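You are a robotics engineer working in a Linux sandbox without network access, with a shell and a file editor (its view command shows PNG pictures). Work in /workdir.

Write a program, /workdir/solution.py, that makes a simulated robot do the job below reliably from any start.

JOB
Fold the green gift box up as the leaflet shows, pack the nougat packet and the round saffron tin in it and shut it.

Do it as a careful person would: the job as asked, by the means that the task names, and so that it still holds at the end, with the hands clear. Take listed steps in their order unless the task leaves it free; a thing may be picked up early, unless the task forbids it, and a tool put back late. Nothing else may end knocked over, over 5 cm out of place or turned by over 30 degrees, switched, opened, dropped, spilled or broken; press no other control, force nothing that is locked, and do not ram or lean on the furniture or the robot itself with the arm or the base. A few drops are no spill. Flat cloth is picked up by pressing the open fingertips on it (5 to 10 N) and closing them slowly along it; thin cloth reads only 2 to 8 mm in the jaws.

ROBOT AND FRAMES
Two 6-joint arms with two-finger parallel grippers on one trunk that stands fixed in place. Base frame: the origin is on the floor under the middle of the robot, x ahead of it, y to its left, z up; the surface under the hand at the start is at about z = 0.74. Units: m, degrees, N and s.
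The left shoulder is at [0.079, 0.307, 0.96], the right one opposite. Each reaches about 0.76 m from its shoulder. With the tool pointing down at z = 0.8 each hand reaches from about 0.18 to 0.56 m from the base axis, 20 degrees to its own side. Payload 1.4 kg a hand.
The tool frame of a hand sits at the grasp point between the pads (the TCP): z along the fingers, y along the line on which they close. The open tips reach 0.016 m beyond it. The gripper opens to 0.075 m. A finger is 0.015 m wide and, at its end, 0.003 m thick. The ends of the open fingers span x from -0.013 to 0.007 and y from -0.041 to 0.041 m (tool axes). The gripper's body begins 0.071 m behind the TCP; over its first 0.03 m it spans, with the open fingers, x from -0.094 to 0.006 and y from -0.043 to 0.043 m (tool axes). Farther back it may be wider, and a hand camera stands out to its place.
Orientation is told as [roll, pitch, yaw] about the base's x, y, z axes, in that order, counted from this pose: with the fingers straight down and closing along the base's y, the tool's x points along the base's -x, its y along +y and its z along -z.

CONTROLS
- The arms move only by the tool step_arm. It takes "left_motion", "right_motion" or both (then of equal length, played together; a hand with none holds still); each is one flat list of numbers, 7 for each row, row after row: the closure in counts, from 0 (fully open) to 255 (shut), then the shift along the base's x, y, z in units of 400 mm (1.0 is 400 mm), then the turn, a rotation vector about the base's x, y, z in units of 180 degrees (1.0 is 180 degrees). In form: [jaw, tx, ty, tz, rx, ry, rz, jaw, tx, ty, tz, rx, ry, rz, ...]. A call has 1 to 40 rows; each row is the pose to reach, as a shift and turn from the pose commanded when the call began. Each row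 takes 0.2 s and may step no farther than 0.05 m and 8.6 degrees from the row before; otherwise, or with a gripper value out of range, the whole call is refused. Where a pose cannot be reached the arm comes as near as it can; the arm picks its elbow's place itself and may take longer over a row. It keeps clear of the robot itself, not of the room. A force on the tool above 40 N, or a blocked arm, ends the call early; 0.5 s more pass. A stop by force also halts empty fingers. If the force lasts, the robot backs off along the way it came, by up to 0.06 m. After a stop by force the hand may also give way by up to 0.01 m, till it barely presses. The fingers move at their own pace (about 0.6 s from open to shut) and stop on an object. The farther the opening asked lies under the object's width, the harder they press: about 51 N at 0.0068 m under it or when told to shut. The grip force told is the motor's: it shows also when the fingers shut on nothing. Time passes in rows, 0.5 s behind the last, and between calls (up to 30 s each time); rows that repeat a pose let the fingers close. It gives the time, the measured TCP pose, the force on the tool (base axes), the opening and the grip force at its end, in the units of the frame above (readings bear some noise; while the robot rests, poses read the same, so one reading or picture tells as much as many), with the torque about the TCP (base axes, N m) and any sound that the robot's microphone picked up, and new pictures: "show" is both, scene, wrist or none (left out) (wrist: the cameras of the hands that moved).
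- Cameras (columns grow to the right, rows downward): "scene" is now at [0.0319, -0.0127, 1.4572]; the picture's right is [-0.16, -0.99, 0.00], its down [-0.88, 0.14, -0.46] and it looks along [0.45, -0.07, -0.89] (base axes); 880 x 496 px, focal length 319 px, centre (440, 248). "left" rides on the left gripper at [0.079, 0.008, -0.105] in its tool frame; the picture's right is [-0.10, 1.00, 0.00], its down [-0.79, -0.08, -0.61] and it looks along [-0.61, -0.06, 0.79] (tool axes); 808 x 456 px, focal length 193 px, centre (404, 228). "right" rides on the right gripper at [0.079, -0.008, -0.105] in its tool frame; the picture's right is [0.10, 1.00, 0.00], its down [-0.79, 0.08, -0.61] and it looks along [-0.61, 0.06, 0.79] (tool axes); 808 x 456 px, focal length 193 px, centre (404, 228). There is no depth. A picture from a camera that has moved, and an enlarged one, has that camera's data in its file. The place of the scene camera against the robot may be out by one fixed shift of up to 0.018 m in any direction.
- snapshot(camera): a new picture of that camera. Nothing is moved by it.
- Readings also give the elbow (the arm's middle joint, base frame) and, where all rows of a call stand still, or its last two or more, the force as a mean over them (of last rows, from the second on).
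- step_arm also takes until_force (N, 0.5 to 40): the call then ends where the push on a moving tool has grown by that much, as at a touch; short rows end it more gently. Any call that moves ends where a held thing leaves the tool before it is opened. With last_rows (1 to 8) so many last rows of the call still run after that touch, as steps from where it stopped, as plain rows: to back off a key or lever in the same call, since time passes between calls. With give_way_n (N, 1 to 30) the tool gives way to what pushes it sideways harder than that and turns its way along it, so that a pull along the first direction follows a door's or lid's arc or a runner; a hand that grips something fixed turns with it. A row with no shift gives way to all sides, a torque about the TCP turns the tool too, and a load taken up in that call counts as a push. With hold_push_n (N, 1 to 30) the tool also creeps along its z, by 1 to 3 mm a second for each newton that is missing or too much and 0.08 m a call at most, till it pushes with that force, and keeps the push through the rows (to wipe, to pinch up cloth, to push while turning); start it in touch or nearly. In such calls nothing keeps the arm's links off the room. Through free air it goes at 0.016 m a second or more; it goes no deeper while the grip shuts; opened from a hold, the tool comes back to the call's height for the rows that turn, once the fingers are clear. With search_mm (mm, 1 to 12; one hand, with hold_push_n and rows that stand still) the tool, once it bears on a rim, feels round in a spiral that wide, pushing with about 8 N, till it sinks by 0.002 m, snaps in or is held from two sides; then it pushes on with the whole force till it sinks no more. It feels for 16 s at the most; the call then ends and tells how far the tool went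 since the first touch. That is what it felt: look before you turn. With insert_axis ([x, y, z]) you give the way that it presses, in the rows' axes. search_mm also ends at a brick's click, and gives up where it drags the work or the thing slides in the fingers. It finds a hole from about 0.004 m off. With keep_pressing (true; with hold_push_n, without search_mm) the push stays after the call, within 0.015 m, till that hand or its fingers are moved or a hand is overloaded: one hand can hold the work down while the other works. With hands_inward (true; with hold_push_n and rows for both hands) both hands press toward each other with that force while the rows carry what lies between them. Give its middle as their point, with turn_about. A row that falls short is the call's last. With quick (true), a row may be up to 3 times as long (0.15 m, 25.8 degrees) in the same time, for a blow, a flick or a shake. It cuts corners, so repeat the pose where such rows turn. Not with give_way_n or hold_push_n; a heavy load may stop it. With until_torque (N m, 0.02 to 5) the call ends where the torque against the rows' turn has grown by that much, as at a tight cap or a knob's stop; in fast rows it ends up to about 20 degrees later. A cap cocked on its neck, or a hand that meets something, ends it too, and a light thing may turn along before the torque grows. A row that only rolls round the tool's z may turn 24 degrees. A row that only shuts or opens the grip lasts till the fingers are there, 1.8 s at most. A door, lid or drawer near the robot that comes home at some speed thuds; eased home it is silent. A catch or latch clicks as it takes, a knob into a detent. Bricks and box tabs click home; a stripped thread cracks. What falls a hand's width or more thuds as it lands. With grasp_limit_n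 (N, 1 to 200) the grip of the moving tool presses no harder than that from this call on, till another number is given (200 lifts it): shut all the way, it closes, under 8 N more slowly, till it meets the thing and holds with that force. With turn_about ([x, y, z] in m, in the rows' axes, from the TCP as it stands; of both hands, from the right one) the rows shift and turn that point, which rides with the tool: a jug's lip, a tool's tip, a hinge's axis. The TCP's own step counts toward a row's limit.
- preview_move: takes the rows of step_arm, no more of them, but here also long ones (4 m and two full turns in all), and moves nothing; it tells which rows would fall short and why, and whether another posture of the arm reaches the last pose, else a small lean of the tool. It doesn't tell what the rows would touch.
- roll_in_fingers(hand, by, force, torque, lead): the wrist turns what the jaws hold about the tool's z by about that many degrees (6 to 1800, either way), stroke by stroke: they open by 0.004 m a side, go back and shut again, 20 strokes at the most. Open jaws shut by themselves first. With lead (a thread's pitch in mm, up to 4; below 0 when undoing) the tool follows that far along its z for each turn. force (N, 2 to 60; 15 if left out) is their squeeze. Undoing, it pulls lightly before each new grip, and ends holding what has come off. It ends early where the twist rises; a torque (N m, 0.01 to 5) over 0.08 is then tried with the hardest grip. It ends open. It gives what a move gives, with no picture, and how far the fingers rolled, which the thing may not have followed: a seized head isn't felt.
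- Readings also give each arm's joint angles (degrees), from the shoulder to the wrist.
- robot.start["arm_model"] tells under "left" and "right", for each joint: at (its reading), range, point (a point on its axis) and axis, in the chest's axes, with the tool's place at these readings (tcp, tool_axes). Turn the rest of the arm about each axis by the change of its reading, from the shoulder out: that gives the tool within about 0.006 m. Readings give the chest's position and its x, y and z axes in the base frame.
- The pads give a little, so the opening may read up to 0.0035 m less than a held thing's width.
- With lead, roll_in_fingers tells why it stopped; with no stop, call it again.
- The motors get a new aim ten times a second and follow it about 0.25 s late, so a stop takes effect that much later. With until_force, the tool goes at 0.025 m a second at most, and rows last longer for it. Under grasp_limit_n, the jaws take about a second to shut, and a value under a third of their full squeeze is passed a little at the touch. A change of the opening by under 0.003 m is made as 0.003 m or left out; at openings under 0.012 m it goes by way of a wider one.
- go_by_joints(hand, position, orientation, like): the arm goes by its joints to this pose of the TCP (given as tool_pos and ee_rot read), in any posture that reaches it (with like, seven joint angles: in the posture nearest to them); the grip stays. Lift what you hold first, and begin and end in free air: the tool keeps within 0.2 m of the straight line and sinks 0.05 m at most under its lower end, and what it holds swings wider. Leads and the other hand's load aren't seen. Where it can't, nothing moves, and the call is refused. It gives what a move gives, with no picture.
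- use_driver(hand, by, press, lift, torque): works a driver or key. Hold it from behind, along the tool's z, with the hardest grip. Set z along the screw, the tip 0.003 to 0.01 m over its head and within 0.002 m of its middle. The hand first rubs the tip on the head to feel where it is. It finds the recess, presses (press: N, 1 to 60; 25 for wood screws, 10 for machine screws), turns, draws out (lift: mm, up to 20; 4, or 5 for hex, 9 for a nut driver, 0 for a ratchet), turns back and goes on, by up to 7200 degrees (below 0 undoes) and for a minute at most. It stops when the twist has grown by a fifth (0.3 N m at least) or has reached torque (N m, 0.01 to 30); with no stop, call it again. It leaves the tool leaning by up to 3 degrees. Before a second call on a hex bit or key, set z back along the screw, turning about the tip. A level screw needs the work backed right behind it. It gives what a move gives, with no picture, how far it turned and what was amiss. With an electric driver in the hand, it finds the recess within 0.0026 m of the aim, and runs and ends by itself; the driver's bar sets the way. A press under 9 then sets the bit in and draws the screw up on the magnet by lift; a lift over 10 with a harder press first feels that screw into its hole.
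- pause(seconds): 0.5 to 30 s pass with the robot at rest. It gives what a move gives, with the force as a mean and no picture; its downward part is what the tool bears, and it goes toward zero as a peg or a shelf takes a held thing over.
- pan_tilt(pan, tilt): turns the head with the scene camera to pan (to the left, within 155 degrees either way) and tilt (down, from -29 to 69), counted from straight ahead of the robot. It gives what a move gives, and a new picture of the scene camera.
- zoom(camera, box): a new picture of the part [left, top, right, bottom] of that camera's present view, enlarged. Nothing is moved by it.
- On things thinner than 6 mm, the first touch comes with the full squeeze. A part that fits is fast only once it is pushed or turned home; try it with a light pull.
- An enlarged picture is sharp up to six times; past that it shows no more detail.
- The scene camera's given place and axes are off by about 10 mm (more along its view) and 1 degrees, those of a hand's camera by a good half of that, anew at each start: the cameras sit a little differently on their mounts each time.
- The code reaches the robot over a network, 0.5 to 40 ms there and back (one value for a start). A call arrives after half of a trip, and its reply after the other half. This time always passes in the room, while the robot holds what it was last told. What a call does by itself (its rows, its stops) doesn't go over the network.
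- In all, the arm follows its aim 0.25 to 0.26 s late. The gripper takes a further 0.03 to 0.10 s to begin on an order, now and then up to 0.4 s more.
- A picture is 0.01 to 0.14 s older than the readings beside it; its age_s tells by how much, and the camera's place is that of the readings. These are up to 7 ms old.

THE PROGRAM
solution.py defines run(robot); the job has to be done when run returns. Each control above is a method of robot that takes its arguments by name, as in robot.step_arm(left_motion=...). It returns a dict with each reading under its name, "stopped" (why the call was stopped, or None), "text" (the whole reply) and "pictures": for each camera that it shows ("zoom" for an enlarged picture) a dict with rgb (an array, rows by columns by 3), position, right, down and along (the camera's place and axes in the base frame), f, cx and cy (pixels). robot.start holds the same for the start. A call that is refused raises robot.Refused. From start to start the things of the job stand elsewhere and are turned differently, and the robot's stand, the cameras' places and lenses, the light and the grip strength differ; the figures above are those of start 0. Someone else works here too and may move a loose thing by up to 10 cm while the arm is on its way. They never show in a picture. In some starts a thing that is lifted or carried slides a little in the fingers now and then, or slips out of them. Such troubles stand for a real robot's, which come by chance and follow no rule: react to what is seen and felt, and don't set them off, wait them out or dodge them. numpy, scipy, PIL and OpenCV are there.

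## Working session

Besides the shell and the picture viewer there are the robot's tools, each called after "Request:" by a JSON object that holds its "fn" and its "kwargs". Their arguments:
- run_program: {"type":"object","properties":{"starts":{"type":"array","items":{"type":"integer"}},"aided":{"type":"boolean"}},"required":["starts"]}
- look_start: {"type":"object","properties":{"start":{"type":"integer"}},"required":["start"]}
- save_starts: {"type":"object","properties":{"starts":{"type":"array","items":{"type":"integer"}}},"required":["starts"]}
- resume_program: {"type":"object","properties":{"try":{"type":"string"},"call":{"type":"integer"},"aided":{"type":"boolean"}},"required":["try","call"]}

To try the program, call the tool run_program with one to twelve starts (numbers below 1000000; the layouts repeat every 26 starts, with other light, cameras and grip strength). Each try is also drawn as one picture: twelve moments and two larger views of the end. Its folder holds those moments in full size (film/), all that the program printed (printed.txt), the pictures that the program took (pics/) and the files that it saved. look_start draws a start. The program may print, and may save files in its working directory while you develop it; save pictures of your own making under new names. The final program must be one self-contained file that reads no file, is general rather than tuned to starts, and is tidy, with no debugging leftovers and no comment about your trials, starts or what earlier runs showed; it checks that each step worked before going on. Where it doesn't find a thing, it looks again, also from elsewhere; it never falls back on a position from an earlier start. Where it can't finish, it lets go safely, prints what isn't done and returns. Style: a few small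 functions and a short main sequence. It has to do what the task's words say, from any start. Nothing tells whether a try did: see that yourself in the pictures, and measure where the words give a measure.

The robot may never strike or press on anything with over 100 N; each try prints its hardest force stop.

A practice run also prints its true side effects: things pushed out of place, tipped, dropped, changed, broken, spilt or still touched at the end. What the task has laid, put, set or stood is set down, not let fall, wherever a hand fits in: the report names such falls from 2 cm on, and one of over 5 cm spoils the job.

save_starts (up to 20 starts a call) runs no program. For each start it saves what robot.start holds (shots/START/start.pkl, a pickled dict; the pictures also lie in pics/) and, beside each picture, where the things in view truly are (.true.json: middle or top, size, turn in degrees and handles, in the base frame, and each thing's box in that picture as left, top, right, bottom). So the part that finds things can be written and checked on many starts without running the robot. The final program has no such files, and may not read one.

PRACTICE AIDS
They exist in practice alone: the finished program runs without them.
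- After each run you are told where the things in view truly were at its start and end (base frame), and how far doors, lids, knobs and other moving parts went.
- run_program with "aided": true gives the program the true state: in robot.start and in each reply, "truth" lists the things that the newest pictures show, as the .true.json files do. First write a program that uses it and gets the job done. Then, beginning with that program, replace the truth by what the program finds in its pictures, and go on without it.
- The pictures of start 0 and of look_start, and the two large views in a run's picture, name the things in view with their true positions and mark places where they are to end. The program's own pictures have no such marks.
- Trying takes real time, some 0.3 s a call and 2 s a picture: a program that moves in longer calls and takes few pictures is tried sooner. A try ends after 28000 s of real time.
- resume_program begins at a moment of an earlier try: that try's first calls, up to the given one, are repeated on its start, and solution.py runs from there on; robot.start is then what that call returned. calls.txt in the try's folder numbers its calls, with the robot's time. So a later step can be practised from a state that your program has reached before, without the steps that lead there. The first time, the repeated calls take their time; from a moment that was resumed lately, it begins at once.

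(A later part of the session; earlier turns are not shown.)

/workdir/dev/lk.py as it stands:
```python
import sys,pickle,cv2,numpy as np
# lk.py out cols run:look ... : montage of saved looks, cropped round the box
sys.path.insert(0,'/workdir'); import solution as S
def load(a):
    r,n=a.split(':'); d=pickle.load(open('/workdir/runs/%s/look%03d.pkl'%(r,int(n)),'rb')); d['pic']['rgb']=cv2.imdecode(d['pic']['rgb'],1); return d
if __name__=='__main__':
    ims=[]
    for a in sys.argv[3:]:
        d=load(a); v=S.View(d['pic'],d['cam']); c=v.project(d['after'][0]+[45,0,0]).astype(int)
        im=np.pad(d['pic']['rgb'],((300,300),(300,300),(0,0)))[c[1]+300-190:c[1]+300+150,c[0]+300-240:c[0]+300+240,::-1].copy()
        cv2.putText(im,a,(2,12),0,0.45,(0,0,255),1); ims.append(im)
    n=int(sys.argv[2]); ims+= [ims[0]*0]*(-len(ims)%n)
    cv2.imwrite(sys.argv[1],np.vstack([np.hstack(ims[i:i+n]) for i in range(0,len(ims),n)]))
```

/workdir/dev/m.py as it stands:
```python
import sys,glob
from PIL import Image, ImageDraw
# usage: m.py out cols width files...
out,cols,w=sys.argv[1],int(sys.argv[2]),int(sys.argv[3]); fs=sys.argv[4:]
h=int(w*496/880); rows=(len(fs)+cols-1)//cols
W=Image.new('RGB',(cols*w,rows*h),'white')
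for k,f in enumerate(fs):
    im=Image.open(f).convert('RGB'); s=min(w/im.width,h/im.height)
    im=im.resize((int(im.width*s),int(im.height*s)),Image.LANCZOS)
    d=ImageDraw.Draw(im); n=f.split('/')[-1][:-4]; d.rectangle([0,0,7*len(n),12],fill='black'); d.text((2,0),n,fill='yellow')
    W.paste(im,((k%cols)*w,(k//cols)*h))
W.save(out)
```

Request:
{"fn": "run_program", "kwargs": {"starts": [0,8,15,23], "aided": true}}

```text
start 0: the program ran to its end; ended at 975 s after 414 calls; force stops 0; side effects: none; picture: runs/121_start0/film.png
truly, at the start (base frame, m): green gift box middle [0.345, 0.05, 0.741], turned -90.0 degrees; nougat packet middle [0.385, -0.315, 0.756], turned -75.0 degrees; green gift box inside top [0.349, 0.05, 0.743], turned -90.0 degrees; round saffron tin middle [0.296, -0.338, 0.756], turned -75.0 degrees; sweets board middle [0.339, -0.327, 0.744], turned -75.0 degrees; green gift box left inner wall middle [0.345, 0.238, 0.741], turned to 0.0 degrees (shut 90.0, open 0.0); green gift box left wall top middle [0.345, 0.206, 0.741], turned to 0.0 degrees (shut 90.0, open 0.0); green gift box right inner wall middle [0.345, -0.138, 0.741], turned to 0.0 degrees (shut 90.0, open 0.0); green gift box left outer wall middle [0.345, 0.173, 0.741], turned to -0.0 degrees (shut 90.0, open 0.0); green gift box right wall top middle [0.345, -0.106, 0.741], turned to 0.0 degrees (shut 90.0, open 0.0); green gift box left front ear middle [0.26, 0.165, 0.741], turned to -0.0 degrees (shut 90.0, open 0.0); green gift box right outer wall middle [0.345, -0.073, 0.741], turned to -0.0 degrees (shut 90.0, open 0.0); green gift box left back ear middle [0.43, 0.165, 0.741], turned to 0.0 degrees (shut 90.0, open 0.0); green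 gift box right back ear middle [0.43, -0.065, 0.741], turned to 0.0 degrees (shut 90.0, open 0.0); green gift box right front ear middle [0.26, -0.065, 0.741], turned to -0.0 degrees (shut 90.0, open 0.0); green gift box right lid wing middle [0.516, -0.054, 0.741], turned to 0.0 degrees (shut 90.0, open 0.0)
truly, at the end (base frame, m): green gift box middle [0.388, 0.103, 0.741], turned -89.0 degrees; nougat packet middle [0.39, 0.134, 0.751], turned 3.0 degrees; green gift box inside top [0.392, 0.103, 0.743], turned -89.0 degrees; round saffron tin middle [0.371, -0.273, 0.756], turned -85.0 degrees; green gift box right lid wing middle [0.472, 0.001, 0.851], turned to -4.5 degrees (shut 90.0, open 0.0); green gift box right wall top middle [0.391, 0.012, 0.801], turned to 79.0 degrees (shut 90.0, open 0.0); green gift box right front ear middle [0.359, 0.012, 0.77], turned to 89.5 degrees (shut 90.0, open 0.0); green gift box right outer wall middle [0.391, 0.009, 0.771], turned to 89.6 degrees (shut 90.0, open 0.0); green gift box right inner wall middle [0.391, 0.016, 0.773], turned to 100.2 degrees (shut 90.0, open 0.0); green gift box left lid wing middle [0.465, 0.208, 0.852], turned to 0.4 degrees (shut 90.0, open 0.0); sweets board middle [0.34, -0.327, 0.744], turned -75.0 degrees; green gift box left wall top middle [0.386, 0.193, 0.801], turned to 79.8 degrees (shut 90.0, open 0.0); green gift box left outer wall middle [0.386, 0.196, 0.771], turned to 89.6 degrees (shut 90.0, open 0.0); green gift box left front ear middle [0.354, 0.192, 0.77], turned to 89.5 degrees (shut 90.0, open 0.0); green gift box left inner wall middle [0.386, 0.189, 0.773], turned to 99.4 degrees (shut 90.0, open 0.0); green gift box tuck flap middle [0.498, 0.105, 0.926],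 turned to -0.0 degrees (shut 90.0, open 0.0)
truly, parts that move: green gift box left inner wall turns from 90 (shut) to 0 (open) degrees: 0 at the start, 0 to 106.4 on the way, 99.4 at the end; green gift box left wall top turns from 90 (shut) to 0 (open) degrees: 0 at the start, -0.2 to 99.5 on the way, 79.8 at the end; green gift box right inner wall turns from 90 (shut) to 0 (open) degrees: 0 at the start, 0 to 109.7 on the way, 100.2 at the end; green gift box left outer wall turns from 90 (shut) to 0 (open) degrees: -0 at the start, -1 to 90.4 on the way, 89.6 at the end; green gift box right wall top turns from 90 (shut) to 0 (open) degrees: 0 at the start, -0.1 to 89.8 on the way, 79 at the end; green gift box left front ear turns from 90 (shut) to 0 (open) degrees: -0 at the start, -68.2 to 155.7 on the way, 89.5 at the end; green gift box right outer wall turns from 90 (shut) to 0 (open) degrees: -0 at the start, -1.6 to 90.4 on the way, 89.6 at the end; green gift box left back ear turns from 90 (shut) to 0 (open) degrees: 0 at the start, -78 to 158.8 on the way, 89.5 at the end
the hand does not hold the saffron tin
the hand does not hold the saffron tin
the hand has lost sight of the saffron tin
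the hand does not hold the saffron tin
FAILED tin: it failed 4 times ['f:1350']

start 8: the program ran to its end; ended at 761 s after 304 calls; force stops 0; side effects: gift box on the floor; picture: runs/121_start8/film.png
truly, at the start (base frame, m): green gift box middle [0.445, 0.2, 0.741], turned -90.0 degrees; nougat packet middle [0.455, -0.159, 0.756], turned -31.0 degrees; green gift box inside top [0.449, 0.2, 0.743], turned -90.0 degrees; round saffron tin middle [0.407, -0.238, 0.756], turned -31.0 degrees; green gift box front wall middle [0.359, 0.2, 0.741], turned to 0.0 degrees (shut 90.0, open 0.0); green gift box left front ear middle [0.36, 0.315, 0.741], turned to -0.0 degrees (shut 90.0, open 0.0); green gift box left outer wall middle [0.445, 0.323, 0.741], turned to -0.0 degrees (shut 90.0, open 0.0); green gift box left wall top middle [0.445, 0.356, 0.741], turned to 0.0 degrees (shut 90.0, open 0.0); green gift box right front ear middle [0.36, 0.085, 0.741], turned to -0.0 degrees (shut 90.0, open 0.0); green gift box back wall middle [0.531, 0.2, 0.741], turned to -0.0 degrees (shut 90.0, open 0.0); green gift box left inner wall middle [0.445, 0.388, 0.741], turned to 0.0 degrees (shut 90.0, open 0.0); green gift box left back ear middle [0.53, 0.315, 0.741], turned to 0.0 degrees (shut 90.0, open 0.0); green gift box right outer wall middle [0.445, 0.077, 0.741], turned to -0.0 degrees (shut 90.0, open 0.0); green gift box right wall top middle [0.445, 0.044, 0.741], turned to 0.0 degrees (shut 90.0, open 0.0); green gift box right back ear middle [0.53, 0.085, 0.741], turned to 0.0 degrees (shut 90.0, open 0.0); green gift box right inner wall middle [0.445, 0.012, 0.741], turned to 0.0 degrees (shut 90.0, open 0.0)
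truly, at the end (base frame, m): green gift box middle [0.276, 0.091, 0.034], turned -99.0 degrees; nougat packet middle [0.419, -0.181, 0.756], turned -34.0 degrees; green gift box inside top [0.28, 0.091, 0.033], turned -99.0 degrees; round saffron tin middle [0.407, -0.238, 0.756], turned -31.0 degrees; sweets board middle [0.43, -0.2, 0.744], turned -31.0 degrees
truly, parts that move: green gift box front wall turns from 90 (shut) to 0 (open) degrees: 0 at the start, 0 to 156.6 on the way, 88 at the end; green gift box left front ear turns from 90 (shut) to 0 (open) degrees: -0 at the start, -63.4 to 154.8 on the way, 63.7 at the end; green gift box left outer wall turns from 90 (shut) to 0 (open) degrees: -0 at the start, -0.6 to 0.4 on the way, 0 at the end; green gift box left wall top turns from 90 (shut) to 0 (open) degrees: 0 at the start, -0.1 to 1.3 on the way, 0.6 at the end; green gift box right front ear turns from 90 (shut) to 0 (open) degrees: -0 at the start, -63.4 to 145.9 on the way, 89.5 at the end; green gift box back wall turns from 90 (shut) to 0 (open) degrees: -0 at the start, -0 to 162.3 on the way, 88.9 at the end; green gift box left inner wall turns from 90 (shut) to 0 (open) degrees: 0 at the start, 0 to 0.6 on the way, 0.4 at the end; green gift box left back ear turns from 90 (shut) to 0 (open) degrees: 0 at the start, -78.2 to 161.6 on the way, 65.9 at the end
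the left hand has no hold of the card
FAILED left: the box is not to be seen ['f:1350', 'until:1344', 'withdraw:738']

start 15: the program ran to its end; ended at 1076 s after 492 calls; force stops 1, the hardest at 40 N; side effects: none; picture: runs/121_start15/film.png
truly, at the start (base frame, m): green gift box middle [0.445, 0.15, 0.741], turned -90.0 degrees; nougat packet middle [0.539, -0.248, 0.756], turned 72.0 degrees; green gift box inside top [0.449, 0.15, 0.743], turned -90.0 degrees; round saffron tin middle [0.627, -0.277, 0.756], turned 72.0 degrees; green gift box left front ear middle [0.36, 0.265, 0.741], turned to -0.0 degrees (shut 90.0, open 0.0); green gift box left inner wall middle [0.445, 0.338, 0.741], turned to 0.0 degrees (shut 90.0, open 0.0); green gift box left wall top middle [0.445, 0.306, 0.741], turned to 0.0 degrees (shut 90.0, open 0.0); green gift box left outer wall middle [0.445, 0.273, 0.741], turned to -0.0 degrees (shut 90.0, open 0.0); green gift box front wall middle [0.359, 0.15, 0.741], turned to 0.0 degrees (shut 90.0, open 0.0); green gift box left back ear middle [0.53, 0.265, 0.741], turned to 0.0 degrees (shut 90.0, open 0.0); sweets board middle [0.584, -0.263, 0.744], turned 72.0 degrees
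truly, at the end (base frame, m): green gift box middle [0.376, 0.115, 0.741], turned -92.0 degrees; green gift box right wall top middle [0.372, 0.025, 0.801], turned to 79.8 degrees (shut 90.0, open 0.0); green gift box left wall top middle [0.38, 0.206, 0.801], turned to 80.0 degrees (shut 90.0, open 0.0); green gift box right outer wall middle [0.372, 0.022, 0.771], turned to 89.6 degrees (shut 90.0, open 0.0); green gift box right front ear middle [0.34, 0.027, 0.77], turned to 89.5 degrees (shut 90.0, open 0.0); green gift box right inner wall middle [0.373, 0.029, 0.773], turned to 99.4 degrees (shut 90.0, open 0.0); green gift box left front ear middle [0.348, 0.207, 0.77], turned to 89.5 degrees (shut 90.0, open 0.0); green gift box left outer wall middle [0.38, 0.209, 0.771], turned to 89.6 degrees (shut 90.0, open 0.0); green gift box right lid wing middle [0.374, 0.038, 0.777], turned to 103.3 degrees (shut 90.0, open 0.0); green gift box left inner wall middle [0.38, 0.202, 0.773], turned to 99.2 degrees (shut 90.0, open 0.0); green gift box left lid wing middle [0.38, 0.195, 0.777], turned to 96.6 degrees (shut 90.0, open 0.0); green gift box lid middle [0.377, 0.115, 0.798], turned to 91.5 degrees (shut 90.0, open 0.0); green gift box front wall middle [0.319, 0.118, 0.771], turned to 89.3 degrees (shut 90.0, open 0.0); green gift box tuck flap middle [0.322, 0.118, 0.77], turned to 88.0 degrees (shut 90.0, open 0.0); sweets board middle [0.584, -0.263, 0.744], turned 72.0 degrees; green gift box back wall middle [0.432, 0.113, 0.771], turned to 90.9 degrees (shut 90.0, open 0.0)
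truly, parts that move: green gift box left front ear turns from 90 (shut) to 0 (open) degrees: -0 at the start, -73.8 to 148.8 on the way, 89.5 at the end; green gift box left inner wall turns from 90 (shut) to 0 (open) degrees: 0 at the start, 0 to 100.7 on the way, 99.2 at the end; green gift box left wall top turns from 90 (shut) to 0 (open) degrees: 0 at the start, -0.1 to 99.5 on the way, 80 at the end; green gift box left outer wall turns from 90 (shut) to 0 (open) degrees: -0 at the start, -0 to 90.4 on the way, 89.6 at the end; green gift box front wall turns from 90 (shut) to 0 (open) degrees: 0 at the start, 0 to 159.6 on the way, 89.3 at the end; green gift box left back ear turns from 90 (shut) to 0 (open) degrees: 0 at the start, -78.2 to 157.4 on the way, 89.5 at the end; green gift box right inner wall turns from 90 (shut) to 0 (open) degrees: 0 at the start, 0 to 111.3 on the way, 99.4 at the end; green gift box right wall top turns from 90 (shut) to 0 (open) degrees: 0 at the start, -0.1 to 92.5 on the way, 79.8 at the end
a move ended early: stopped in row 3 (left hand): the force on the tool passed its limit at 40 N (the readings are from after the stop); the commanded pose is now the measured one
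done

start 23: the program ran to its end; ended at 742 s after 301 calls; force stops 1, the hardest at 50 N; side effects: gift box front is still touched; gift box left dust is still touched; gift box back is still touched; gift box lid is still touched; picture: runs/121_start23/film.png
truly, at the start (base frame, m): green gift box middle [0.395, 0.25, 0.741], turned -90.0 degrees; nougat packet middle [0.423, -0.114, 0.756], turned -77.0 degrees; green gift box inside top [0.399, 0.25, 0.743], turned -90.0 degrees; round saffron tin middle [0.332, -0.134, 0.756], turned -77.0 degrees; green gift box front wall middle [0.309, 0.25, 0.741], turned to 0.0 degrees (shut 90.0, open 0.0); green gift box right front ear middle [0.31, 0.135, 0.741], turned to -0.0 degrees (shut 90.0, open 0.0); green gift box left front ear middle [0.31, 0.365, 0.741], turned to -0.0 degrees (shut 90.0, open 0.0); green gift box right outer wall middle [0.395, 0.127, 0.741], turned to -0.0 degrees (shut 90.0, open 0.0); green gift box left outer wall middle [0.395, 0.373, 0.741], turned to -0.0 degrees (shut 90.0, open 0.0); green gift box right wall top middle [0.395, 0.094, 0.741], turned to 0.0 degrees (shut 90.0, open 0.0); green gift box back wall middle [0.481, 0.25, 0.741], turned to -0.0 degrees (shut 90.0, open 0.0); green gift box left wall top middle [0.395, 0.406, 0.741], turned to 0.0 degrees (shut 90.0, open 0.0); green gift box right back ear middle [0.48, 0.135, 0.741], turned to 0.0 degrees (shut 90.0, open 0.0); green gift box right inner wall middle [0.395, 0.062, 0.741], turned to 0.0 degrees (shut 90.0, open 0.0); green gift box left back ear middle [0.48, 0.365, 0.741], turned to 0.0 degrees (shut 90.0, open 0.0); green gift box left inner wall middle [0.395, 0.438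, 0.741], turned to 0.0 degrees (shut 90.0, open 0.0)
truly, at the end (base frame, m): green gift box middle [0.398, 0.457, 0.934], turned 1.0 degrees; nougat packet middle [0.423, -0.115, 0.756], turned -77.0 degrees; green gift box inside top [0.398, 0.459, 0.938], turned 1.0 degrees; round saffron tin middle [0.303, -0.142, 0.756], turned -76.0 degrees; green gift box front wall middle [0.398, 0.395, 0.912], turned to 83.8 degrees (shut 90.0, open 0.0); green gift box left front ear middle [0.298, 0.407, 0.933], turned to 64.2 degrees (shut 90.0, open 0.0); green gift box left back ear middle [0.299, 0.459, 0.985], turned to 64.7 degrees (shut 90.0, open 0.0); green gift box left outer wall middle [0.275, 0.454, 0.94], turned to 0.7 degrees (shut 90.0, open 0.0); green gift box back wall middle [0.4, 0.477, 0.997], turned to 85.1 degrees (shut 90.0, open 0.0); green gift box left wall top middle [0.242, 0.452, 0.941], turned to 0.8 degrees (shut 90.0, open 0.0); green gift box right front ear middle [0.489, 0.413, 0.927], turned to 89.4 degrees (shut 90.0, open 0.0); green gift box right inner wall middle [0.485, 0.437, 0.952], turned to 98.4 degrees (shut 90.0, open 0.0); green gift box right wall top middle [0.491, 0.417, 0.972], turned to 80.8 degrees (shut 90.0, open 0.0); green gift box right outer wall middle [0.492, 0.438, 0.951], turned to 89.5 degrees (shut 90.0, open 0.0); green gift box left inner wall middle [0.21, 0.451, 0.943], turned to 0.5 degrees (shut 90.0, open 0.0); green gift box right back ear middle [0.49, 0.462, 0.976], turned to 89.5 degrees (shut 90.0, open 0.0)
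truly, parts that move: green gift box front wall turns from 90 (shut) to 0 (open) degrees: 0 at the start, 0 to 159.4 on the way, 83.8 at the end; green gift box right front ear turns from 90 (shut) to 0 (open) degrees: -0 at the start, -72.8 to 150.5 on the way, 89.4 at the end; green gift box left front ear turns from 90 (shut) to 0 (open) degrees: -0 at the start, -72.8 to 157.4 on the way, 64.2 at the end; green gift box right outer wall turns from 90 (shut) to 0 (open) degrees: -0 at the start, -1.9 to 90.7 on the way, 89.5 at the end; green gift box left outer wall turns from 90 (shut) to 0 (open) degrees: -0 at the start, -0.8 to 4.6 on the way, 0.7 at the end; green gift box right wall top turns from 90 (shut) to 0 (open) degrees: 0 at the start, -0.1 to 93 on the way, 80.8 at the end; green gift box back wall turns from 90 (shut) to 0 (open) degrees: -0 at the start, -0 to 162.5 on the way, 85.1 at the end; green gift box left wall top turns from 90 (shut) to 0 (open) degrees: 0 at the start, -0.1 to 1.3 on the way, 0.8 at the end
a move ended early: stopped in row 17 (left hand): the force on the tool passed its limit at 50 N (the readings are from after the stop); the commanded pose is now the measured one
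FAILED left: the box is not to be seen ['f:1350', 'until:1344', 'withdraw:738']
```

```bash
cd /workdir; sed -n '/== bendb/,$p' runs/121_start23/log.txt | cut -c1-210
```

```text
== bendb 155 432s
L157 hold_down n287 moved(0,0)-0 BW=12 FW=87[94] box(0,-9,0)-2 | l(-10,0,-4) w0
T161 crease_back  BW=89 LID=8 Rwg=-3 box(0,-9,0)-2 | l(-9,-1,-3) w0 r(-2,1,-6) w2
L164 crease_back n243 moved(-10,3)2 Lbe=1 Rwg=-18 box(2,-8,1)-2 | l(-4,0,-1) w0 r(-5,0,-5) w2
T166 crease_back  BW=136 box(2,-8,0)-2 | l(-2,1,0) w0 r(-5,0,-6) w2
T168 crease_back  BW=150 LID=-22 Lbe=-31 Rbe=-31 Rwg=-14 box(-3,-9,0)-2 | l(-2,0,2) w0 r(0,1,0) w2
T173 crease_back  BW=162 Lbe=-79 Rbe=-79 Rwg=-4 box(-3,-9,0)-2 | l(-5,0,-5) w0 r(0,1,-1) w60
L183 withdraw n324 moved(-7,0)2 BW=96 FW=86[94] LID=-19 Lbe=-44 box(2,-8,0)-1 | l(2,-1,-1) w0
  measured 0 {'back': 93, 'lid': -15} [95.9, -18.9]
== back 183 578s
L191 withdraw n311 moved(-1,-1)-0 FW=89 box(1,-9,1)-1 | l(-1,-1,-1) w31
L193 hold_down n267 moved(3,6)3 FW=85[94] Rbe=-44 box(1,-8,0)-2 | l(-1,-2,-1) w31 r(-10,0,2) w50
T197 fold_ear  BW=82 Lbe=158 box(1,-8,0)-2 | l(5,-2,2) w0 r(-10,0,2) w50
T203 fold_ear  FW=81 Lbe=82 Lfe=157 box(1,-8,0)-2 | l(-11,-4,0) w0 r(-11,-1,2) w50
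L213 withdraw n307 moved(0,0)0 Lfe=82 box(2,-8,0)-2 | l(1,1,-2) w0
  measured 0 {'front': 82} [80.7]
  measured 0 {'back': 81, 'lid': -20} [81.7, -18.9]
  measured 1 {'front_ear': 79} [82.0]
  measured 1 {'back_ear': 82} [82.2]
== earsl 213 689s
L221 withdraw n307 moved(2,3)1 FW=90[82] box(1,-8,0)-1 | l(-5,0,-2) w31
L223 hold_down n261 moved(0,1)0 FW=90[82] box(1,-8,0)-1 | l(-5,2,1) w50
T227 fold_ear  BW=76 Rbe=157 box(1,-8,0)-1 | l(-5,2,1) w50 r(7,-3,5) w0
T233 fold_ear  FW=82 Rbe=82 Rfe=150 box(1,-8,0)-1 | l(-5,2,1) w50 r(-3,-5,4) w0
L243 withdraw n300 moved(-1,0)-0 box(2,-8,0)-1 | l(-4,-1,1) w50
  measured 0 {'front': 82} [81.7]
  measured 0 {'back': 75, 'lid': -20} [75.7, -18.9]
  measured -1 {'front_ear': 79} [150.5]
  measured -1 {'back_ear': 82} [82.1]
== earsr 243 802s
L245 hold_down n239 moved(0,0)0 Rfe=80 box(1,-9,0)-1 | l(-4,2,1) w50
T249 square  BW=92 Rbe=90 box(1,-10,0)-1 | l(-4,2,1) w50 r(1,-1,2) w3
T256 square  BW=86 FW=92 LID=-22 Rbe=82 Rfe=90 box(0,-10,0)-1 | l(-5,1,2) w50 r(-5,0,3) w5
  !258 ["right hand out of reach, approached as far as the arm can: row 1 (row 1: the arm can't take that pose from this posture; short by 0.0 m and 3.0 degrees)"]
L261 make_side n236 moved(-1,-1)0 FW=86 Rfe=80 box(1,-9,0)-1 | l(-5,1,2) w50
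T265 pry up Riw=4 Row=4 Rtp=4 box(1,-9,0)-1 | l(-5,2,1) w50 r(-2,-3,-4) w71
T267 pry top Riw=15 Rtp=46 box(1,-9,0)-1 | l(-5,2,1) w50 r(-3,-9,-3) w70
L269 pry n239 moved(0,0)0 Riw=2 Row=-0 Rtp=20 box(1,-9,0)-1 | l(-5,2,1) w50 r(-3,-1,-2) w0
T273 roll_side  Rbe=89 Rfe=89 Row=89 box(1,-9,0)-1 | l(-5,1,1) w50 r(0,0,-2) w0
T276 roll_side  FW=84 Riw=13 Rtp=57 box(1,-9,0)-1 | l(-5,1,1) w50 r(0,-9,8) w72
T278 roll_side  Riw=30 Rtp=91 box(1,-9,0)-1 | l(-5,1,1) w50 r(-1,-6,-2) w48
T280 roll_side  Riw=68 box(1,-9,0)-1 | l(-5,1,1) w50 r(-1,-2,2) w22
T283 roll_side  Rbe=93 Rfe=93 Riw=75 Rtp=88 box(1,-9,0)-1 | l(-5,2,1) w50 r(0,-6,13) w21
  !285 ['left hand out of reach, approached as far as the arm can: row 5 (row 5: the arm would meet the other arm; short by 0.008 m and 1.0 degrees)']
  !287 ['heard: click, click']
L293 withdraw n243 moved(0,-4)1 FW=88 Lbe=64[82] Lfe=64[79] Rtp=83 box(1,-7,0)-2 | l(-27,-50,-92) w50
== right 293 968s
  !294 ['stopped in row 17 (left hand): the force on the tool passed its limit at 50 N (the readings are from after the stop); the commanded pose is now the measured o
TROUBLE a move ended early: stopped in row 17 (left hand): the force on the tool passed its limit at 50 N (the reading ['make_side:1065', 'shift:776', 'move:254']
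L301 withdraw n6 moved(247,425)-14 FW=84 LID=-72[-20] Lbe=65[82] Lfe=64[79] Rbe=90 Rfe=89 Riw=98 box(-219,-163,193)102 tilt 46 | l(-3,0,-2) w45
FAILED left: the box is not to be seen ['f:1350', 'until:1344', 'withdraw:738']
```

```bash
cd /workdir; sed -n '/== earsr/,$p' runs/121_start8/log.txt | cut -c1-210
```

```text
== earsr 238 770s
L240 hold_down n258 moved(0,0)0 Rbe=82[91] box(10,-4,0)-1 | l(-6,3,1) w50
T244 square  BW=92 Rbe=90 box(10,-4,0)-1 | l(-6,2,1) w50 r(-1,1,0) w3
T251 square  BW=85 FW=92 Rbe=82 Rfe=90 box(9,-5,0)-1 | l(-7,2,1) w50 r(-4,1,3) w5
L256 make_side n237 moved(0,0)-0 FW=87 Rbe=82[91] Rfe=78 box(9,-4,0)-1 | l(-7,2,1) w50
T260 pry up Riw=4 Row=3 Rtp=4 box(9,-3,0)-1 | l(-7,2,1) w50 r(-2,-2,-4) w71
T262 pry top Riw=15 Row=12 Rtp=38 box(9,-3,0)-1 | l(-8,2,1) w50 r(0,-12,-1) w70
L264 pry n237 moved(0,0)0 Riw=2 Row=0 Rtp=16 box(9,-4,0)-1 | l(-8,2,1) w50 r(-3,1,-2) w0
T268 roll_side  FW=83 Rbe=90 Rfe=90 Row=90 box(9,-4,0)-1 | l(-8,2,1) w50 r(0,0,0) w0
T271 roll_side  Riw=14 Rtp=58 box(9,-4,0)-1 | l(-8,2,1) w50 r(-1,-7,6) w72
T273 roll_side  Riw=46 Rtp=76 box(9,-4,0)-1 | l(-8,2,1) w50 r(1,-4,-1) w48
T275 roll_side  Riw=78 Rtp=82 box(9,-4,0)-1 | l(-8,2,1) w50 r(1,-1,1) w24
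T278 roll_side  Riw=109 Rtp=71 box(9,-5,0)-1 | l(-8,2,1) w50 r(0,2,3) w9
  !280 ['left hand out of reach, approached as far as the arm can: row 7 (row 7: the arm would meet the other arm; short by 0.007 m and 1.0 degrees)']
  !283 ['heard: click, click']
L289 withdraw n255 moved(0,-2)1 BW=88 FW=88 Lbe=66[85] Lfe=64[79] box(9,-3,0)-1 | 
== right 289 944s
L297 withdraw n246 moved(-53,18)8 Lbe=66[85] Lfe=64[79] Rtp=83 box(9,-2,0)-1 | 
  !298 ['heard: thud']
TROUBLE the left hand has no hold of the card ['make_side:1065', 'shift:777', 'pinch:720']
L304 withdraw n4 moved(-258,-126)43 box(197,107,-707)-62 tilt 35 | 
FAILED left: the box is not to be seen ['f:1350', 'until:1344', 'withdraw:738']
```

```bash
cd /workdir; ls runs/121_start23 | grep -v look | head -30; sed -n '283,296p' runs/121_start23/calls.txt | cut -c1-260; python3 dev/lk.py /tmp/a.png 3 121_start23:269 121_start23:293 121_start8:289 121_start8:297 121_start23:301 121_start8:304
```

```text
back.pkl
bendb.pkl
bendf.pkl
calls.txt
earsl.pkl
earsr.pkl
film
film.png
front.pkl
log.txt
pics
prepare.pkl
printed.txt
right.pkl
shots24.pkl
shots6.pkl
solution.py
283 708.8 s snapshot
284 710.4 s step_arm
285 711.9 s step_arm
286 715.4 s step_arm
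287 717.9 s step_arm
288 719.4 s step_arm
289 720.9 s step_arm
290 722.9 s step_arm
291 724.2 s step_arm
292 727.8 s step_arm
293 727.8 s zoom
294 732.6 s step_arm
295 733.3 s go_by_joints
296 734.0 s go_by_joints
```

View /tmp/a.png

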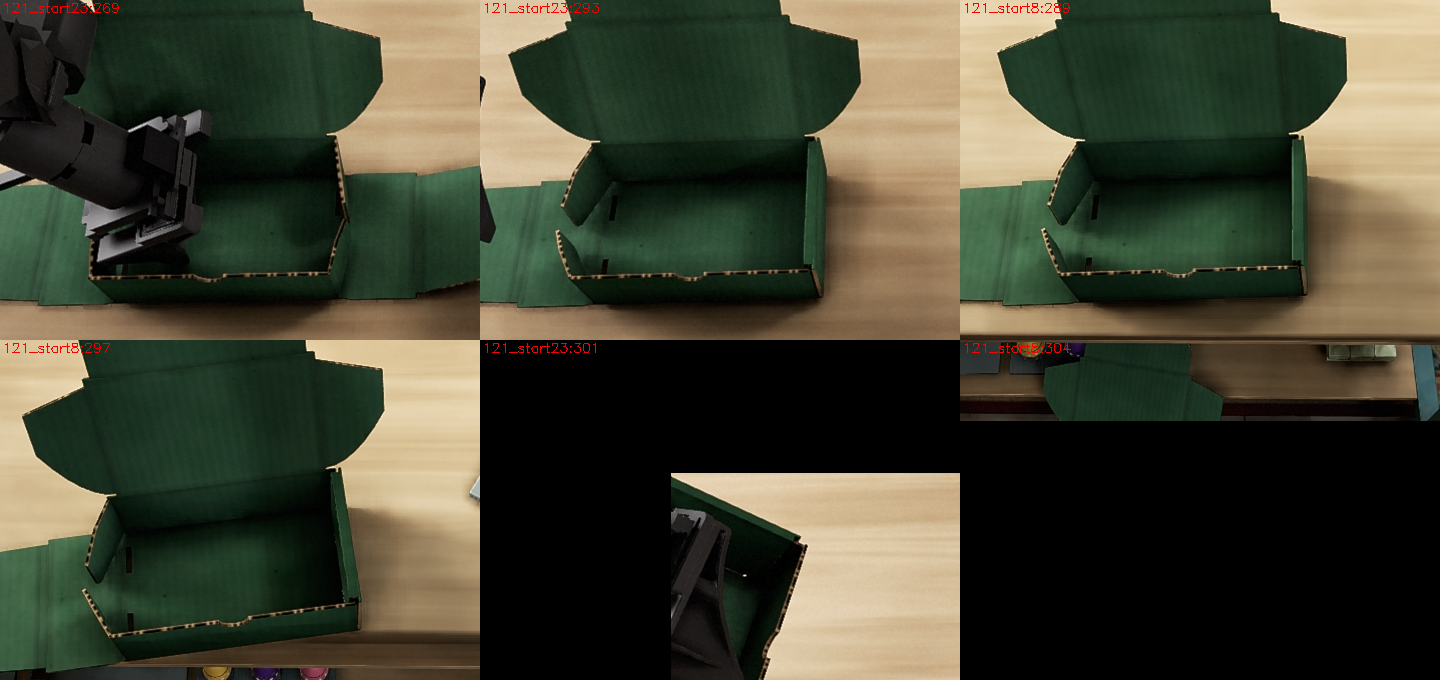

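```bash
cd /workdir; grep -h "out of reach" runs/*/log.txt | sed -E 's/[0-9]+(\.[0-9]+)?/N/g' | cut -c1-200 | sort | uniq -c | sort -rn | head -12; sed -n '256,260p' runs/121_start23/calls.txt; grep -n "out of reach" runs/121_*/log.txt | cut -c1-220; sed -n '279,284p' runs/121_start8/calls.txt
```

```text
      2   !N ['left hand out of reach, approached as far as the arm can: row N (row N: the arm would meet the other arm; short by N m and N degrees)']
      2   !N ["right hand out of reach, approached as far as the arm can: row N (row N: the arm can't take that pose from this posture; short by N m and N degrees)"]
      1 FAILED right: a move ended early: right hand out of reach, approached as far as the arm can: row N (row N: the arm can't tak ['right:N', 'square:N', 'let_go:N', 'move:N']
256 660.8 s snapshot
257 661.7 s step_arm
258 663.1 s step_arm
259 664.6 s step_arm
260 667.9 s step_arm
runs/121_start23/log.txt:90:  !258 ["right hand out of reach, approached as far as the arm can: row 1 (row 1: the arm can't take that pose from this posture; short by 0.0 m and 3.0 degrees)"]
runs/121_start23/log.txt:100:  !285 ['left hand out of reach, approached as far as the arm can: row 5 (row 5: the arm would meet the other arm; short by 0.008 m and 1.0 degrees)']
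runs/121_start8/log.txt:99:  !280 ['left hand out of reach, approached as far as the arm can: row 7 (row 7: the arm would meet the other arm; short by 0.007 m and 1.0 degrees)']
279 700.7 s step_arm
280 702.6 s step_arm
281 705.8 s step_arm
282 707.3 s step_arm
283 708.9 s step_arm
284 710.6 s step_arm
```

```bash
cd /workdir; sed -n '/== earsr/,$p' runs/121_start0/log.txt | cut -c1-190
```

```text
== earsr 236 756s
L238 hold_down n268 moved(0,0)0 Rbe=82[91] box(-1,8,0)0 | l(-6,3,2) w50
T242 square  BW=92 Rbe=89 box(-1,8,0)1 | l(-7,3,2) w50 r(-1,-1,0) w3
T249 square  BW=86 FW=92 Rbe=82 Rfe=90 box(-1,7,0)1 | l(-7,3,2) w50 r(-4,1,3) w5
L254 make_side n254 moved(0,-1)1 FW=87 Rbe=82[91] Rfe=79 box(-1,8,0)1 | l(-8,3,2) w50
T258 pry up Riw=4 Row=4 Rtp=4 box(-1,8,0)1 | l(-8,3,2) w50 r(-1,-3,-2) w71
T260 pry top Riw=15 Row=11 Rtp=36 box(-1,8,0)1 | l(-8,3,2) w50 r(0,-10,-2) w70
L262 pry n248 moved(0,0)-0 Rbe=82[91] Riw=2 Row=0 Rtp=14 box(0,8,0)1 | l(-8,3,2) w50 r(-3,1,-2) w0
T266 roll_side  FW=84 Rbe=90 Rfe=90 Row=90 box(0,8,0)1 | l(-8,3,2) w50 r(-1,-1,-1) w0
T269 roll_side  Riw=14 Rtp=58 box(0,8,0)1 | l(-8,3,2) w50 r(0,-6,5) w72
T271 roll_side  Riw=33 Rtp=85 box(0,8,0)1 | l(-8,3,2) w50 r(1,-6,1) w48
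T273 roll_side  Riw=69 Rtp=90 box(0,8,0)1 | l(-8,3,2) w50 r(2,-3,2) w24
T276 roll_side  Riw=110 Rtp=70 box(0,8,0)1 | l(-7,3,2) w50 r(2,0,11) w10
  !280 ['heard: click, click']
L286 withdraw n292 moved(3,-1)1 Riw=100 Rtp=79 box(0,8,0)1 | 
== right 286 926s
L294 withdraw n304 moved(-3,-1)0 box(-1,9,0)1 | 
L296 hold_down n261 moved(0,0)-0 FW=90 box(0,9,0)1 | r(-5,4,1) w50
T300 pry up Liw=4 Low=4 Ltp=4 box(0,8,0)1 | l(-2,-2,-2) w70 r(-6,4,0) w50
T302 pry top Liw=15 Low=11 Ltp=33 box(0,8,0)1 | l(-4,-6,-5) w70 r(-6,4,0) w50
L304 pry n261 moved(0,0)0 Liw=2 Low=0 Ltp=12 box(0,9,0)1 | l(-4,0,-1) w0 r(-5,4,0) w50
T308 roll_side  Lbe=90 Lfe=90 Low=90 box(-1,9,0)1 | l(-2,0,-1) w0 r(-6,4,0) w50
T311 roll_side  Liw=14 Ltp=61 box(-1,9,0)1 | l(-5,-3,1) w72 r(-6,5,0) w50
T313 roll_side  Liw=18 Ltp=100 box(-1,9,0)1 | l(-4,-6,-1) w48 r(-6,5,0) w50
T315 roll_side  Liw=66 Ltp=94 box(-1,9,0)1 | l(-2,-3,-1) w22 r(-6,5,0) w50
T318 roll_side  Liw=106 Ltp=74 box(-1,9,0)1 | l(-3,0,2) w10 r(-6,5,0) w50
  !322 ['heard: click, click']
L328 withdraw n275 moved(2,1)-1 Liw=99 Ltp=80 box(0,9,0)0 | 
== left 328 1067s
S330 nou 1.34 (382,-329,762) -76 true-seen (3,14,3) -75.0 0
S331 nou 1.24 (375,-328,757) -76 true-seen (10,13,8) -75.0 0
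T334 pick  box(0,9,0)0 | 
T336 pack_in  box(0,9,0)0 | 
T338 pack_in  box(0,9,0)0 | r(-1,2,-3) w51
T340 pack_in  box(0,9,0)0 | r(1,2,-2) w51
T342 pack_in  box(0,9,0)0 | r(-1,1,-3) w51
T344 pack_in  box(-1,9,0)1 | r(-3,6,-9) w51
T346 pack_in  box(0,9,0)0 | r(-3,-1,-2) w51
T348 pack_in  LID=-22 box(0,9,0)0 | r(-4,-1,0) w51
T351 pack_in  box(0,11,0)0 | r(1,-2,0) w60
L356 withdraw n286 moved(1,2)0 box(-1,9,0)0 | 
S358 nou 1.38 (390,126,762) 2 true-seen (0,8,-2) 3.0 0
== nougat 358 1131s
S360 saf 1.44 (291,-353,762) 0 true-seen (5,15,3) -75.0 0
S361 saf 0.89 (326,-335,765) 0 true-seen (20,30,0) -75.0 0
S362 saf 0.80 (320,-328,765) 0 true-seen (26,23,0) -75.0 0
T365 pick  box(-1,9,0)0 | 
T368 pack_in  box(-1,9,0)0 | 
TROUBLE the hand does not hold the saffron tin []
L373 withdraw n248 moved(0,0)-0 box(-1,9,0)0 | 
RETRY pack_in saffron tin
S375 saf 1.46 (350,-310,762) 0 true-seen (3,14,3) -75.0 0
S376 saf 0.89 (326,-308,765) 0 true-seen (27,12,0) -75.0 0
S377 saf 0.80 (328,-319,765) 0 true-seen (25,23,0) -75.0 0
T380 pick  box(-1,9,0)0 | 
T383 pack_in  box(-1,9,0)0 | 
TROUBLE the hand does not hold the saffron tin []
L388 withdraw n248 moved(0,0)0 box(-1,9,0)0 | 
RETRY pack_in saffron tin
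S390 saf 1.40 (359,-299,762) 0 true-seen (4,14,3) -82.0 0
S391 saf 0.86 (336,-296,765) 0 true-seen (27,11,0) -82.0 0
S392 saf 0.81 (356,-293,757) 0 true-seen (7,8,8) -82.0 0
S393 saf 0.86 (335,-296,765) 0 true-seen (28,11,0) -82.0 0
S394 saf 0.82 (356,-292,757) 0 true-seen (7,7,8) -82.0 0
TROUBLE the hand has lost sight of the saffron tin ['pack_in:1179']
L399 withdraw n252 moved(0,0)0 box(-1,9,0)0 | 
RETRY pack_in saffron tin
S401 saf 1.41 (359,-299,762) 0 true-seen (4,14,3) -82.0 0
S402 saf 0.87 (336,-297,765) 0 true-seen (27,12,0) -82.0 0
S403 saf 0.78 (337,-307,765) 0 true-seen (26,22,0) -82.0 0
T406 pick  box(-1,9,0)0 | 
T409 pack_in  box(-1,9,0)0 | 
TROUBLE the hand does not hold the saffron tin []
L414 withdraw n245 moved(0,0)-0 box(-1,9,0)0 | 
RETRY pack_in saffron tin
FAILED tin: it failed 4 times ['f:1350']
```

```bash
cd /workdir; ls runs/121_start0/pics | grep -E "right" | grep png | tail -14 | tr '\n' ' '; sed -n '/== earsr/,$p' runs/121_start15/log.txt | cut -c1-170 | grep -vE "pry|square" 
```

```text
415_right.png 418_right.png 426_right.png 427_right.png 430_right.png 433_right.png 442_right.png 443_right.png 444_right.png 445_right.png 453_right.png 454_right.png 457_right.png 461_right.png == earsr 263 861s
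L265 hold_down n264 moved(0,0)0 FW=83 Rbe=81[91] box(-8,2,0)-0 | l(-8,1,2) w50
L281 make_side n249 moved(0,0)0 FW=85 Rbe=81[91] Rfe=80 box(-8,1,0)-1 | l(-8,1,3) w50
T293 roll_side  Rbe=90 Rfe=90 Row=90 box(-8,1,0)-1 | l(-9,2,2) w50 r(0,0,-2) w0
T296 roll_side  Riw=12 Rtp=58 box(-8,1,0)-1 | l(-8,1,2) w50 r(-2,-7,6) w72
T298 roll_side  Riw=28 Rtp=89 box(-8,1,0)-1 | l(-9,2,2) w50 r(-1,-5,1) w48
T300 roll_side  Riw=68 Rtp=92 box(-8,1,0)-1 | l(-9,2,2) w50 r(-1,-1,2) w22
  !301 ['stopped in row 9 (right hand): the held thing left the tool; the commanded pose is now the measured one']
T304 roll_side  Riw=111 Rtp=69 box(-8,1,0)-1 | l(-9,1,2) w50 r(2,2,12) w10
  !309 ['heard: click, click']
L315 withdraw n298 moved(4,-4)1 Riw=99 Rtp=80 box(-9,1,0)-1 | 
== right 315 1036s
L323 withdraw n284 moved(-3,-4)-0 box(-9,2,1)-1 | 
L325 hold_down n232 moved(1,2)-0 FW=89 box(-9,2,0)-1 | r(-4,7,1) w50
T337 roll_side  Lbe=90 Lfe=90 Low=90 box(-10,2,0)0 | l(-3,0,-3) w0 r(-5,7,1) w50
T340 roll_side  Liw=12 Ltp=64 box(-10,1,0)0 | l(-8,-5,1) w72 r(-4,7,1) w50
T342 roll_side  Liw=19 Ltp=100 box(-10,1,0)0 | l(-6,-6,-1) w48 r(-4,7,1) w50
T344 roll_side  Liw=59 box(-10,1,0)0 | l(-5,-3,1) w24 r(-4,7,1) w50
T347 roll_side  Liw=88 Ltp=79 box(-10,1,0)0 | l(-3,-5,10) w19 r(-5,7,1) w50
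  !349 ['heard: click, click']
L356 withdraw n278 moved(-10,3)-1 Liw=99 box(-9,3,0)-1 | 
== left 356 1176s
L364 withdraw n273 moved(-6,0)-0 box(-8,3,0)-1 | 
S366 nou 1.27 (555,-253,762) 72 true-seen (-16,5,3) 72.0 0
S367 nou 1.08 (548,-248,757) 72 true-seen (-9,0,8) 72.0 0
T370 pick  box(-8,3,0)-1 | 
T372 pack_in  box(-8,3,0)-1 | 
T374 pack_in  box(-8,3,0)-1 | r(-5,9,-5) w51
T376 pack_in  box(-8,3,0)-1 | r(-1,5,-3) w51
T378 pack_in  box(-8,3,0)-1 | r(-3,6,-5) w51
T380 pack_in  box(-8,3,0)-1 | r(-3,5,-7) w51
T382 pack_in  box(-7,3,1)-1 | r(-2,4,-4) w51
T384 pack_in  box(-6,3,0)-1 | r(-3,5,1) w51
T387 pack_in  box(-6,5,0)-1 | r(-1,6,-7) w60
L392 withdraw n271 moved(3,2)-0 box(-9,2,0)-0 | 
S394 nou 1.47 (391,123,762) 2 true-seen (-8,2,-2) 1.0 0
== nougat 394 1264s
S396 saf 0.91 (645,-282,762) 0 true-seen (-18,5,3) 72.0 0
S397 saf 0.93 (638,-282,765) 0 true-seen (-11,5,0) 72.0 0
T400 pick  box(-9,2,0)-0 | 
T402 pack_in  box(-9,2,0)-0 | 
T404 pack_in  box(-9,2,0)-0 | r(-2,5,-5) w51
T406 pack_in  box(-9,2,0)-0 | r(0,6,-3) w51
T408 pack_in  box(-9,2,0)-0 | r(1,6,-4) w51
T410 pack_in  box(-9,2,0)-0 | r(-1,5,-4) w51
T412 pack_in  box(-9,2,0)-0 | r(-2,4,-5) w51
T414 pack_in  box(-9,2,0)-0 | r(-2,4,0) w51
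T417 pack_in  box(-9,3,0)-0 | r(1,3,-4) w60
L422 withdraw n280 moved(1,1)-0 box(-10,2,0)-0 | 
S424 saf 1.30 (396,64,762) 0 true-seen (-10,3,-2) 76.0 0
== tin 424 1314s
  measured 0 {'lid': -22} [-21.0]
T427 fold_wings  LID=-10 | l(-3,0,1) w4
L430 fold_wings n264 moved(-3,-2)0 LID=1 box(-10,2,1)-1 | l(-4,1,-3) w2
T433 flatten_wing  Rwg=33 box(-9,3,1)-2 | l(-3,0,-4) w2 r(-12,2,-5) w17
T435 flatten_wing  Rwg=65 box(-9,3,1)-2 | l(-4,-1,-3) w2 r(-16,-1,-5) w39
T437 flatten_wing  Rwg=88 box(-9,3,1)-2 | l(-5,-1,-3) w2 r(-12,-1,-3) w47
T439 flatten_wing  Rwg=132 box(-8,2,0)-1 | l(-6,-1,-3) w2 r(2,1,0) w29
T442 flatten_wing  Rwg=172 box(-10,7,1)-1 | l(-5,4,-4) w2 r(-2,6,-1) w4
L446 fold_wings n259 moved(0,7)-1 box(-9,3,0)-0 | l(0,2,-3) w40 r(-1,5,-1) w4
T449 flatten_wing  Lwg=30 box(-12,4,0)2 | l(-7,0,-5) w17 r(-1,3,-1) w4
T451 flatten_wing  Lwg=72 box(-14,5,1)2 | l(-8,-2,-4) w39 r(-3,1,-1) w4
T453 flatten_wing  Lwg=108 box(-14,6,1)1 | l(-8,-4,-2) w47 r(-5,0,-1) w4
T455 flatten_wing  Lwg=151 box(-13,7,0)-0 | l(2,-1,-2) w28 r(-6,0,-1) w4
T458 flatten_wing  Lwg=172 box(-12,6,1)1 | l(-5,6,-2) w6 r(-3,1,-1) w4
L463 fold_wings n190 moved(3,8)-3 LID=33 Lwg=97 box(-9,3,1)0 | r(0,5,1) w4
T466 fold_tuck  LID=38 TK=28 box(-8,4,1)1 | l(-9,4,-6) w25 r(1,4,-2) w4
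T468 fold_tuck  TK=65 box(-8,4,0)1 | l(-7,5,-10) w41 r(-2,3,-2) w4
T470 fold_tuck  TK=96 box(-8,4,0)1 | l(-1,5,-8) w49 r(-4,2,-2) w4
T472 fold_tuck  TK=118 box(-8,4,0)1 | l(3,5,-7) w46 r(-4,2,-2) w4
T474 fold_tuck  box(-7,5,1)0 | l(0,4,-3) w38 r(-1,3,-1) w4
  !477 ['stopped in row 15 (left hand): the held thing left the tool; the commanded pose is now the measured one']
T479 shut_lid  LID=82 Rwg=103 TK=97 box(-11,8,0)2 | l(-13,5,-10) w37 r(-2,2,-3) w49
T481 shut_lid  LID=83 box(-11,8,0)2 | l(-6,8,-10) w66 r(-3,2,-3) w49
T483 shut_lid  LID=92 TK=88 box(-11,8,0)2 | l(-6,10,-4) w70 r(-3,2,-3) w49
L492 withdraw n163 moved(-2,4)2 box(-9,2,0)0 | 
  measured 0 {'lid': 92} [91.5]
== shut 492 1564s
```

```bash
cd /workdir; ls runs/121_start0/pics | grep -E "png" | sed -n '/^39[0-9]/,/^43[0-9]/p' | tr '\n' ' '; grep -n "TROUBLE\|RETRY" runs/121_start15/log.txt | cut -c1-220;  python3 dev/m.py /tmp/a.png 2 700 runs/121_start0/pics/{414,415,426,442}_right.png
```

```text
391_right.png 393_right.png 395_right.png 397_right.png 400_right.png 405_zoom.png 407_zoom.png 409_zoom.png 410_right.png 411_right.png 415_right.png 418_right.png 423_zoom.png 425_zoom.png 426_right.png 427_right.png 430_right.png 38:TROUBLE a move ended early: stopped in row 3 (left hand): the force on the tool passed its limit at 40 N (the readings ['crease_wall:865', 'crease_front:947', 'move:254']
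41:RETRY crease_wall frontTraceback (most recent call last):
  File "/workdir/dev/m.py", line 8, in <module>
    im=Image.open(f).convert('RGB'); s=min(w/im.width,h/im.height)
       ~~~~~~~~~~^^^
    fp = builtins.open(filename, "rb")
FileNotFoundError: [Errno 2] No such file or directory: 'runs/121_start0/pics/414_right.png'
```

View /tmp/a.png

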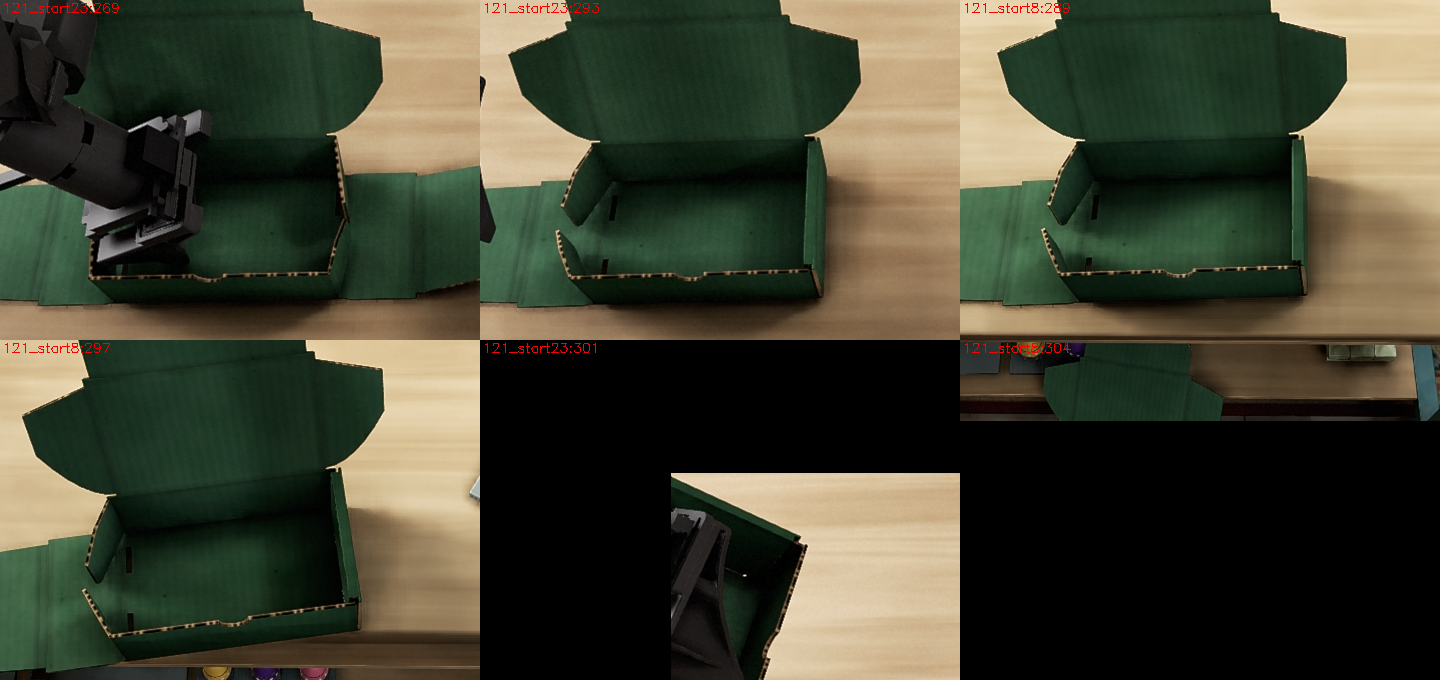

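```bash
cd /workdir; python3 dev/m.py /tmp/a.png 2 640 runs/121_start0/pics/{410,411,426,443}_right.png; sed -n '/== bendf/,/== front/p' runs/121_start15/log.txt | cut -c1-150
```

```text
== bendf 90 256s
L92 hold_down n320 moved(1,0)-0 box(-8,1,0)-1 | l(-7,-1,2) w70
L95 crease_front n273 moved(1,0)0 FW=99 box(-9,2,0)-0 | l(-6,-1,2) w70 r(1,-6,0) w0
T96 crease_front  box(-9,2,0)-0 | l(-6,-1,2) w70 r(1,-6,0) w0
T98 crease_front  FW=104 box(-9,2,0)-0 | l(-6,-1,2) w70 r(4,-5,-1) w0
T100 crease_front  FW=115 box(-9,1,1)-0 | l(-6,-2,2) w70 r(8,-5,-3) w0
  !101 ['stopped in row 3 (left hand): the force on the tool passed its limit at 40 N (the readings are from after the stop); the commanded pose is no
TROUBLE a move ended early: stopped in row 3 (left hand): the force on the tool passed its limit at 40 N (the readings ['crease_wall:865', 'crease_fro
L111 withdraw n305 moved(33,3)7 FW=66[100] box(-9,1,1)-0 | 
  measured 0 {'front': 68} [66.1]
RETRY crease_wall front
  miss (-1,1,0) (-8,-2,0)
  miss (2,1,0) (5,-4,-1)
L118 slide n281 moved(11,-1)2 box(-10,1,1)-1 | 
L120 hold_down n244 moved(1,-1)-0 box(-9,1,0)-1 | l(-7,0,2) w70
L123 crease_front n253 moved(0,0)0 FW=114[100] box(-9,1,1)-1 | l(-8,0,2) w70 r(13,-6,9) w0
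T124 crease_front  box(-9,1,1)-1 | l(-8,0,2) w70 r(13,-6,9) w0
T126 crease_front  FW=134 Rfe=-0 box(-9,1,0)-1 | l(-7,-1,2) w70 r(18,0,-1) w0
T128 crease_front  FW=140 Lfe=-9 Rfe=-10 box(-9,1,0)-1 | l(-7,-1,2) w70 r(8,1,-2) w0
T130 crease_front  FW=145 Lfe=-23 Rfe=-24 box(-9,1,0)-1 | l(-6,-1,2) w70 r(6,1,-4) w0
T132 crease_front  FW=150 Lfe=-40 Rfe=-40 box(-9,1,0)-1 | l(-7,-1,2) w70 r(4,1,-5) w0
T134 crease_front  FW=159 Lfe=-70 Rfe=-70 box(-9,1,0)-1 | l(-7,-1,2) w70 r(4,1,-7) w0
T136 crease_front  box(-9,1,0)0 | l(-7,-1,2) w70 r(1,2,-4) w0
T138 crease_front  Lfe=-74 Rfe=-74 box(-9,1,0)0 | l(-7,-1,2) w70 r(1,2,-4) w0
L147 withdraw n342 moved(0,0)0 FW=94 Lfe=-40 Rfe=-40 box(-9,1,1)0 | 
  measured 0 {'front': 96} [94.3]
== front 147 400s
```

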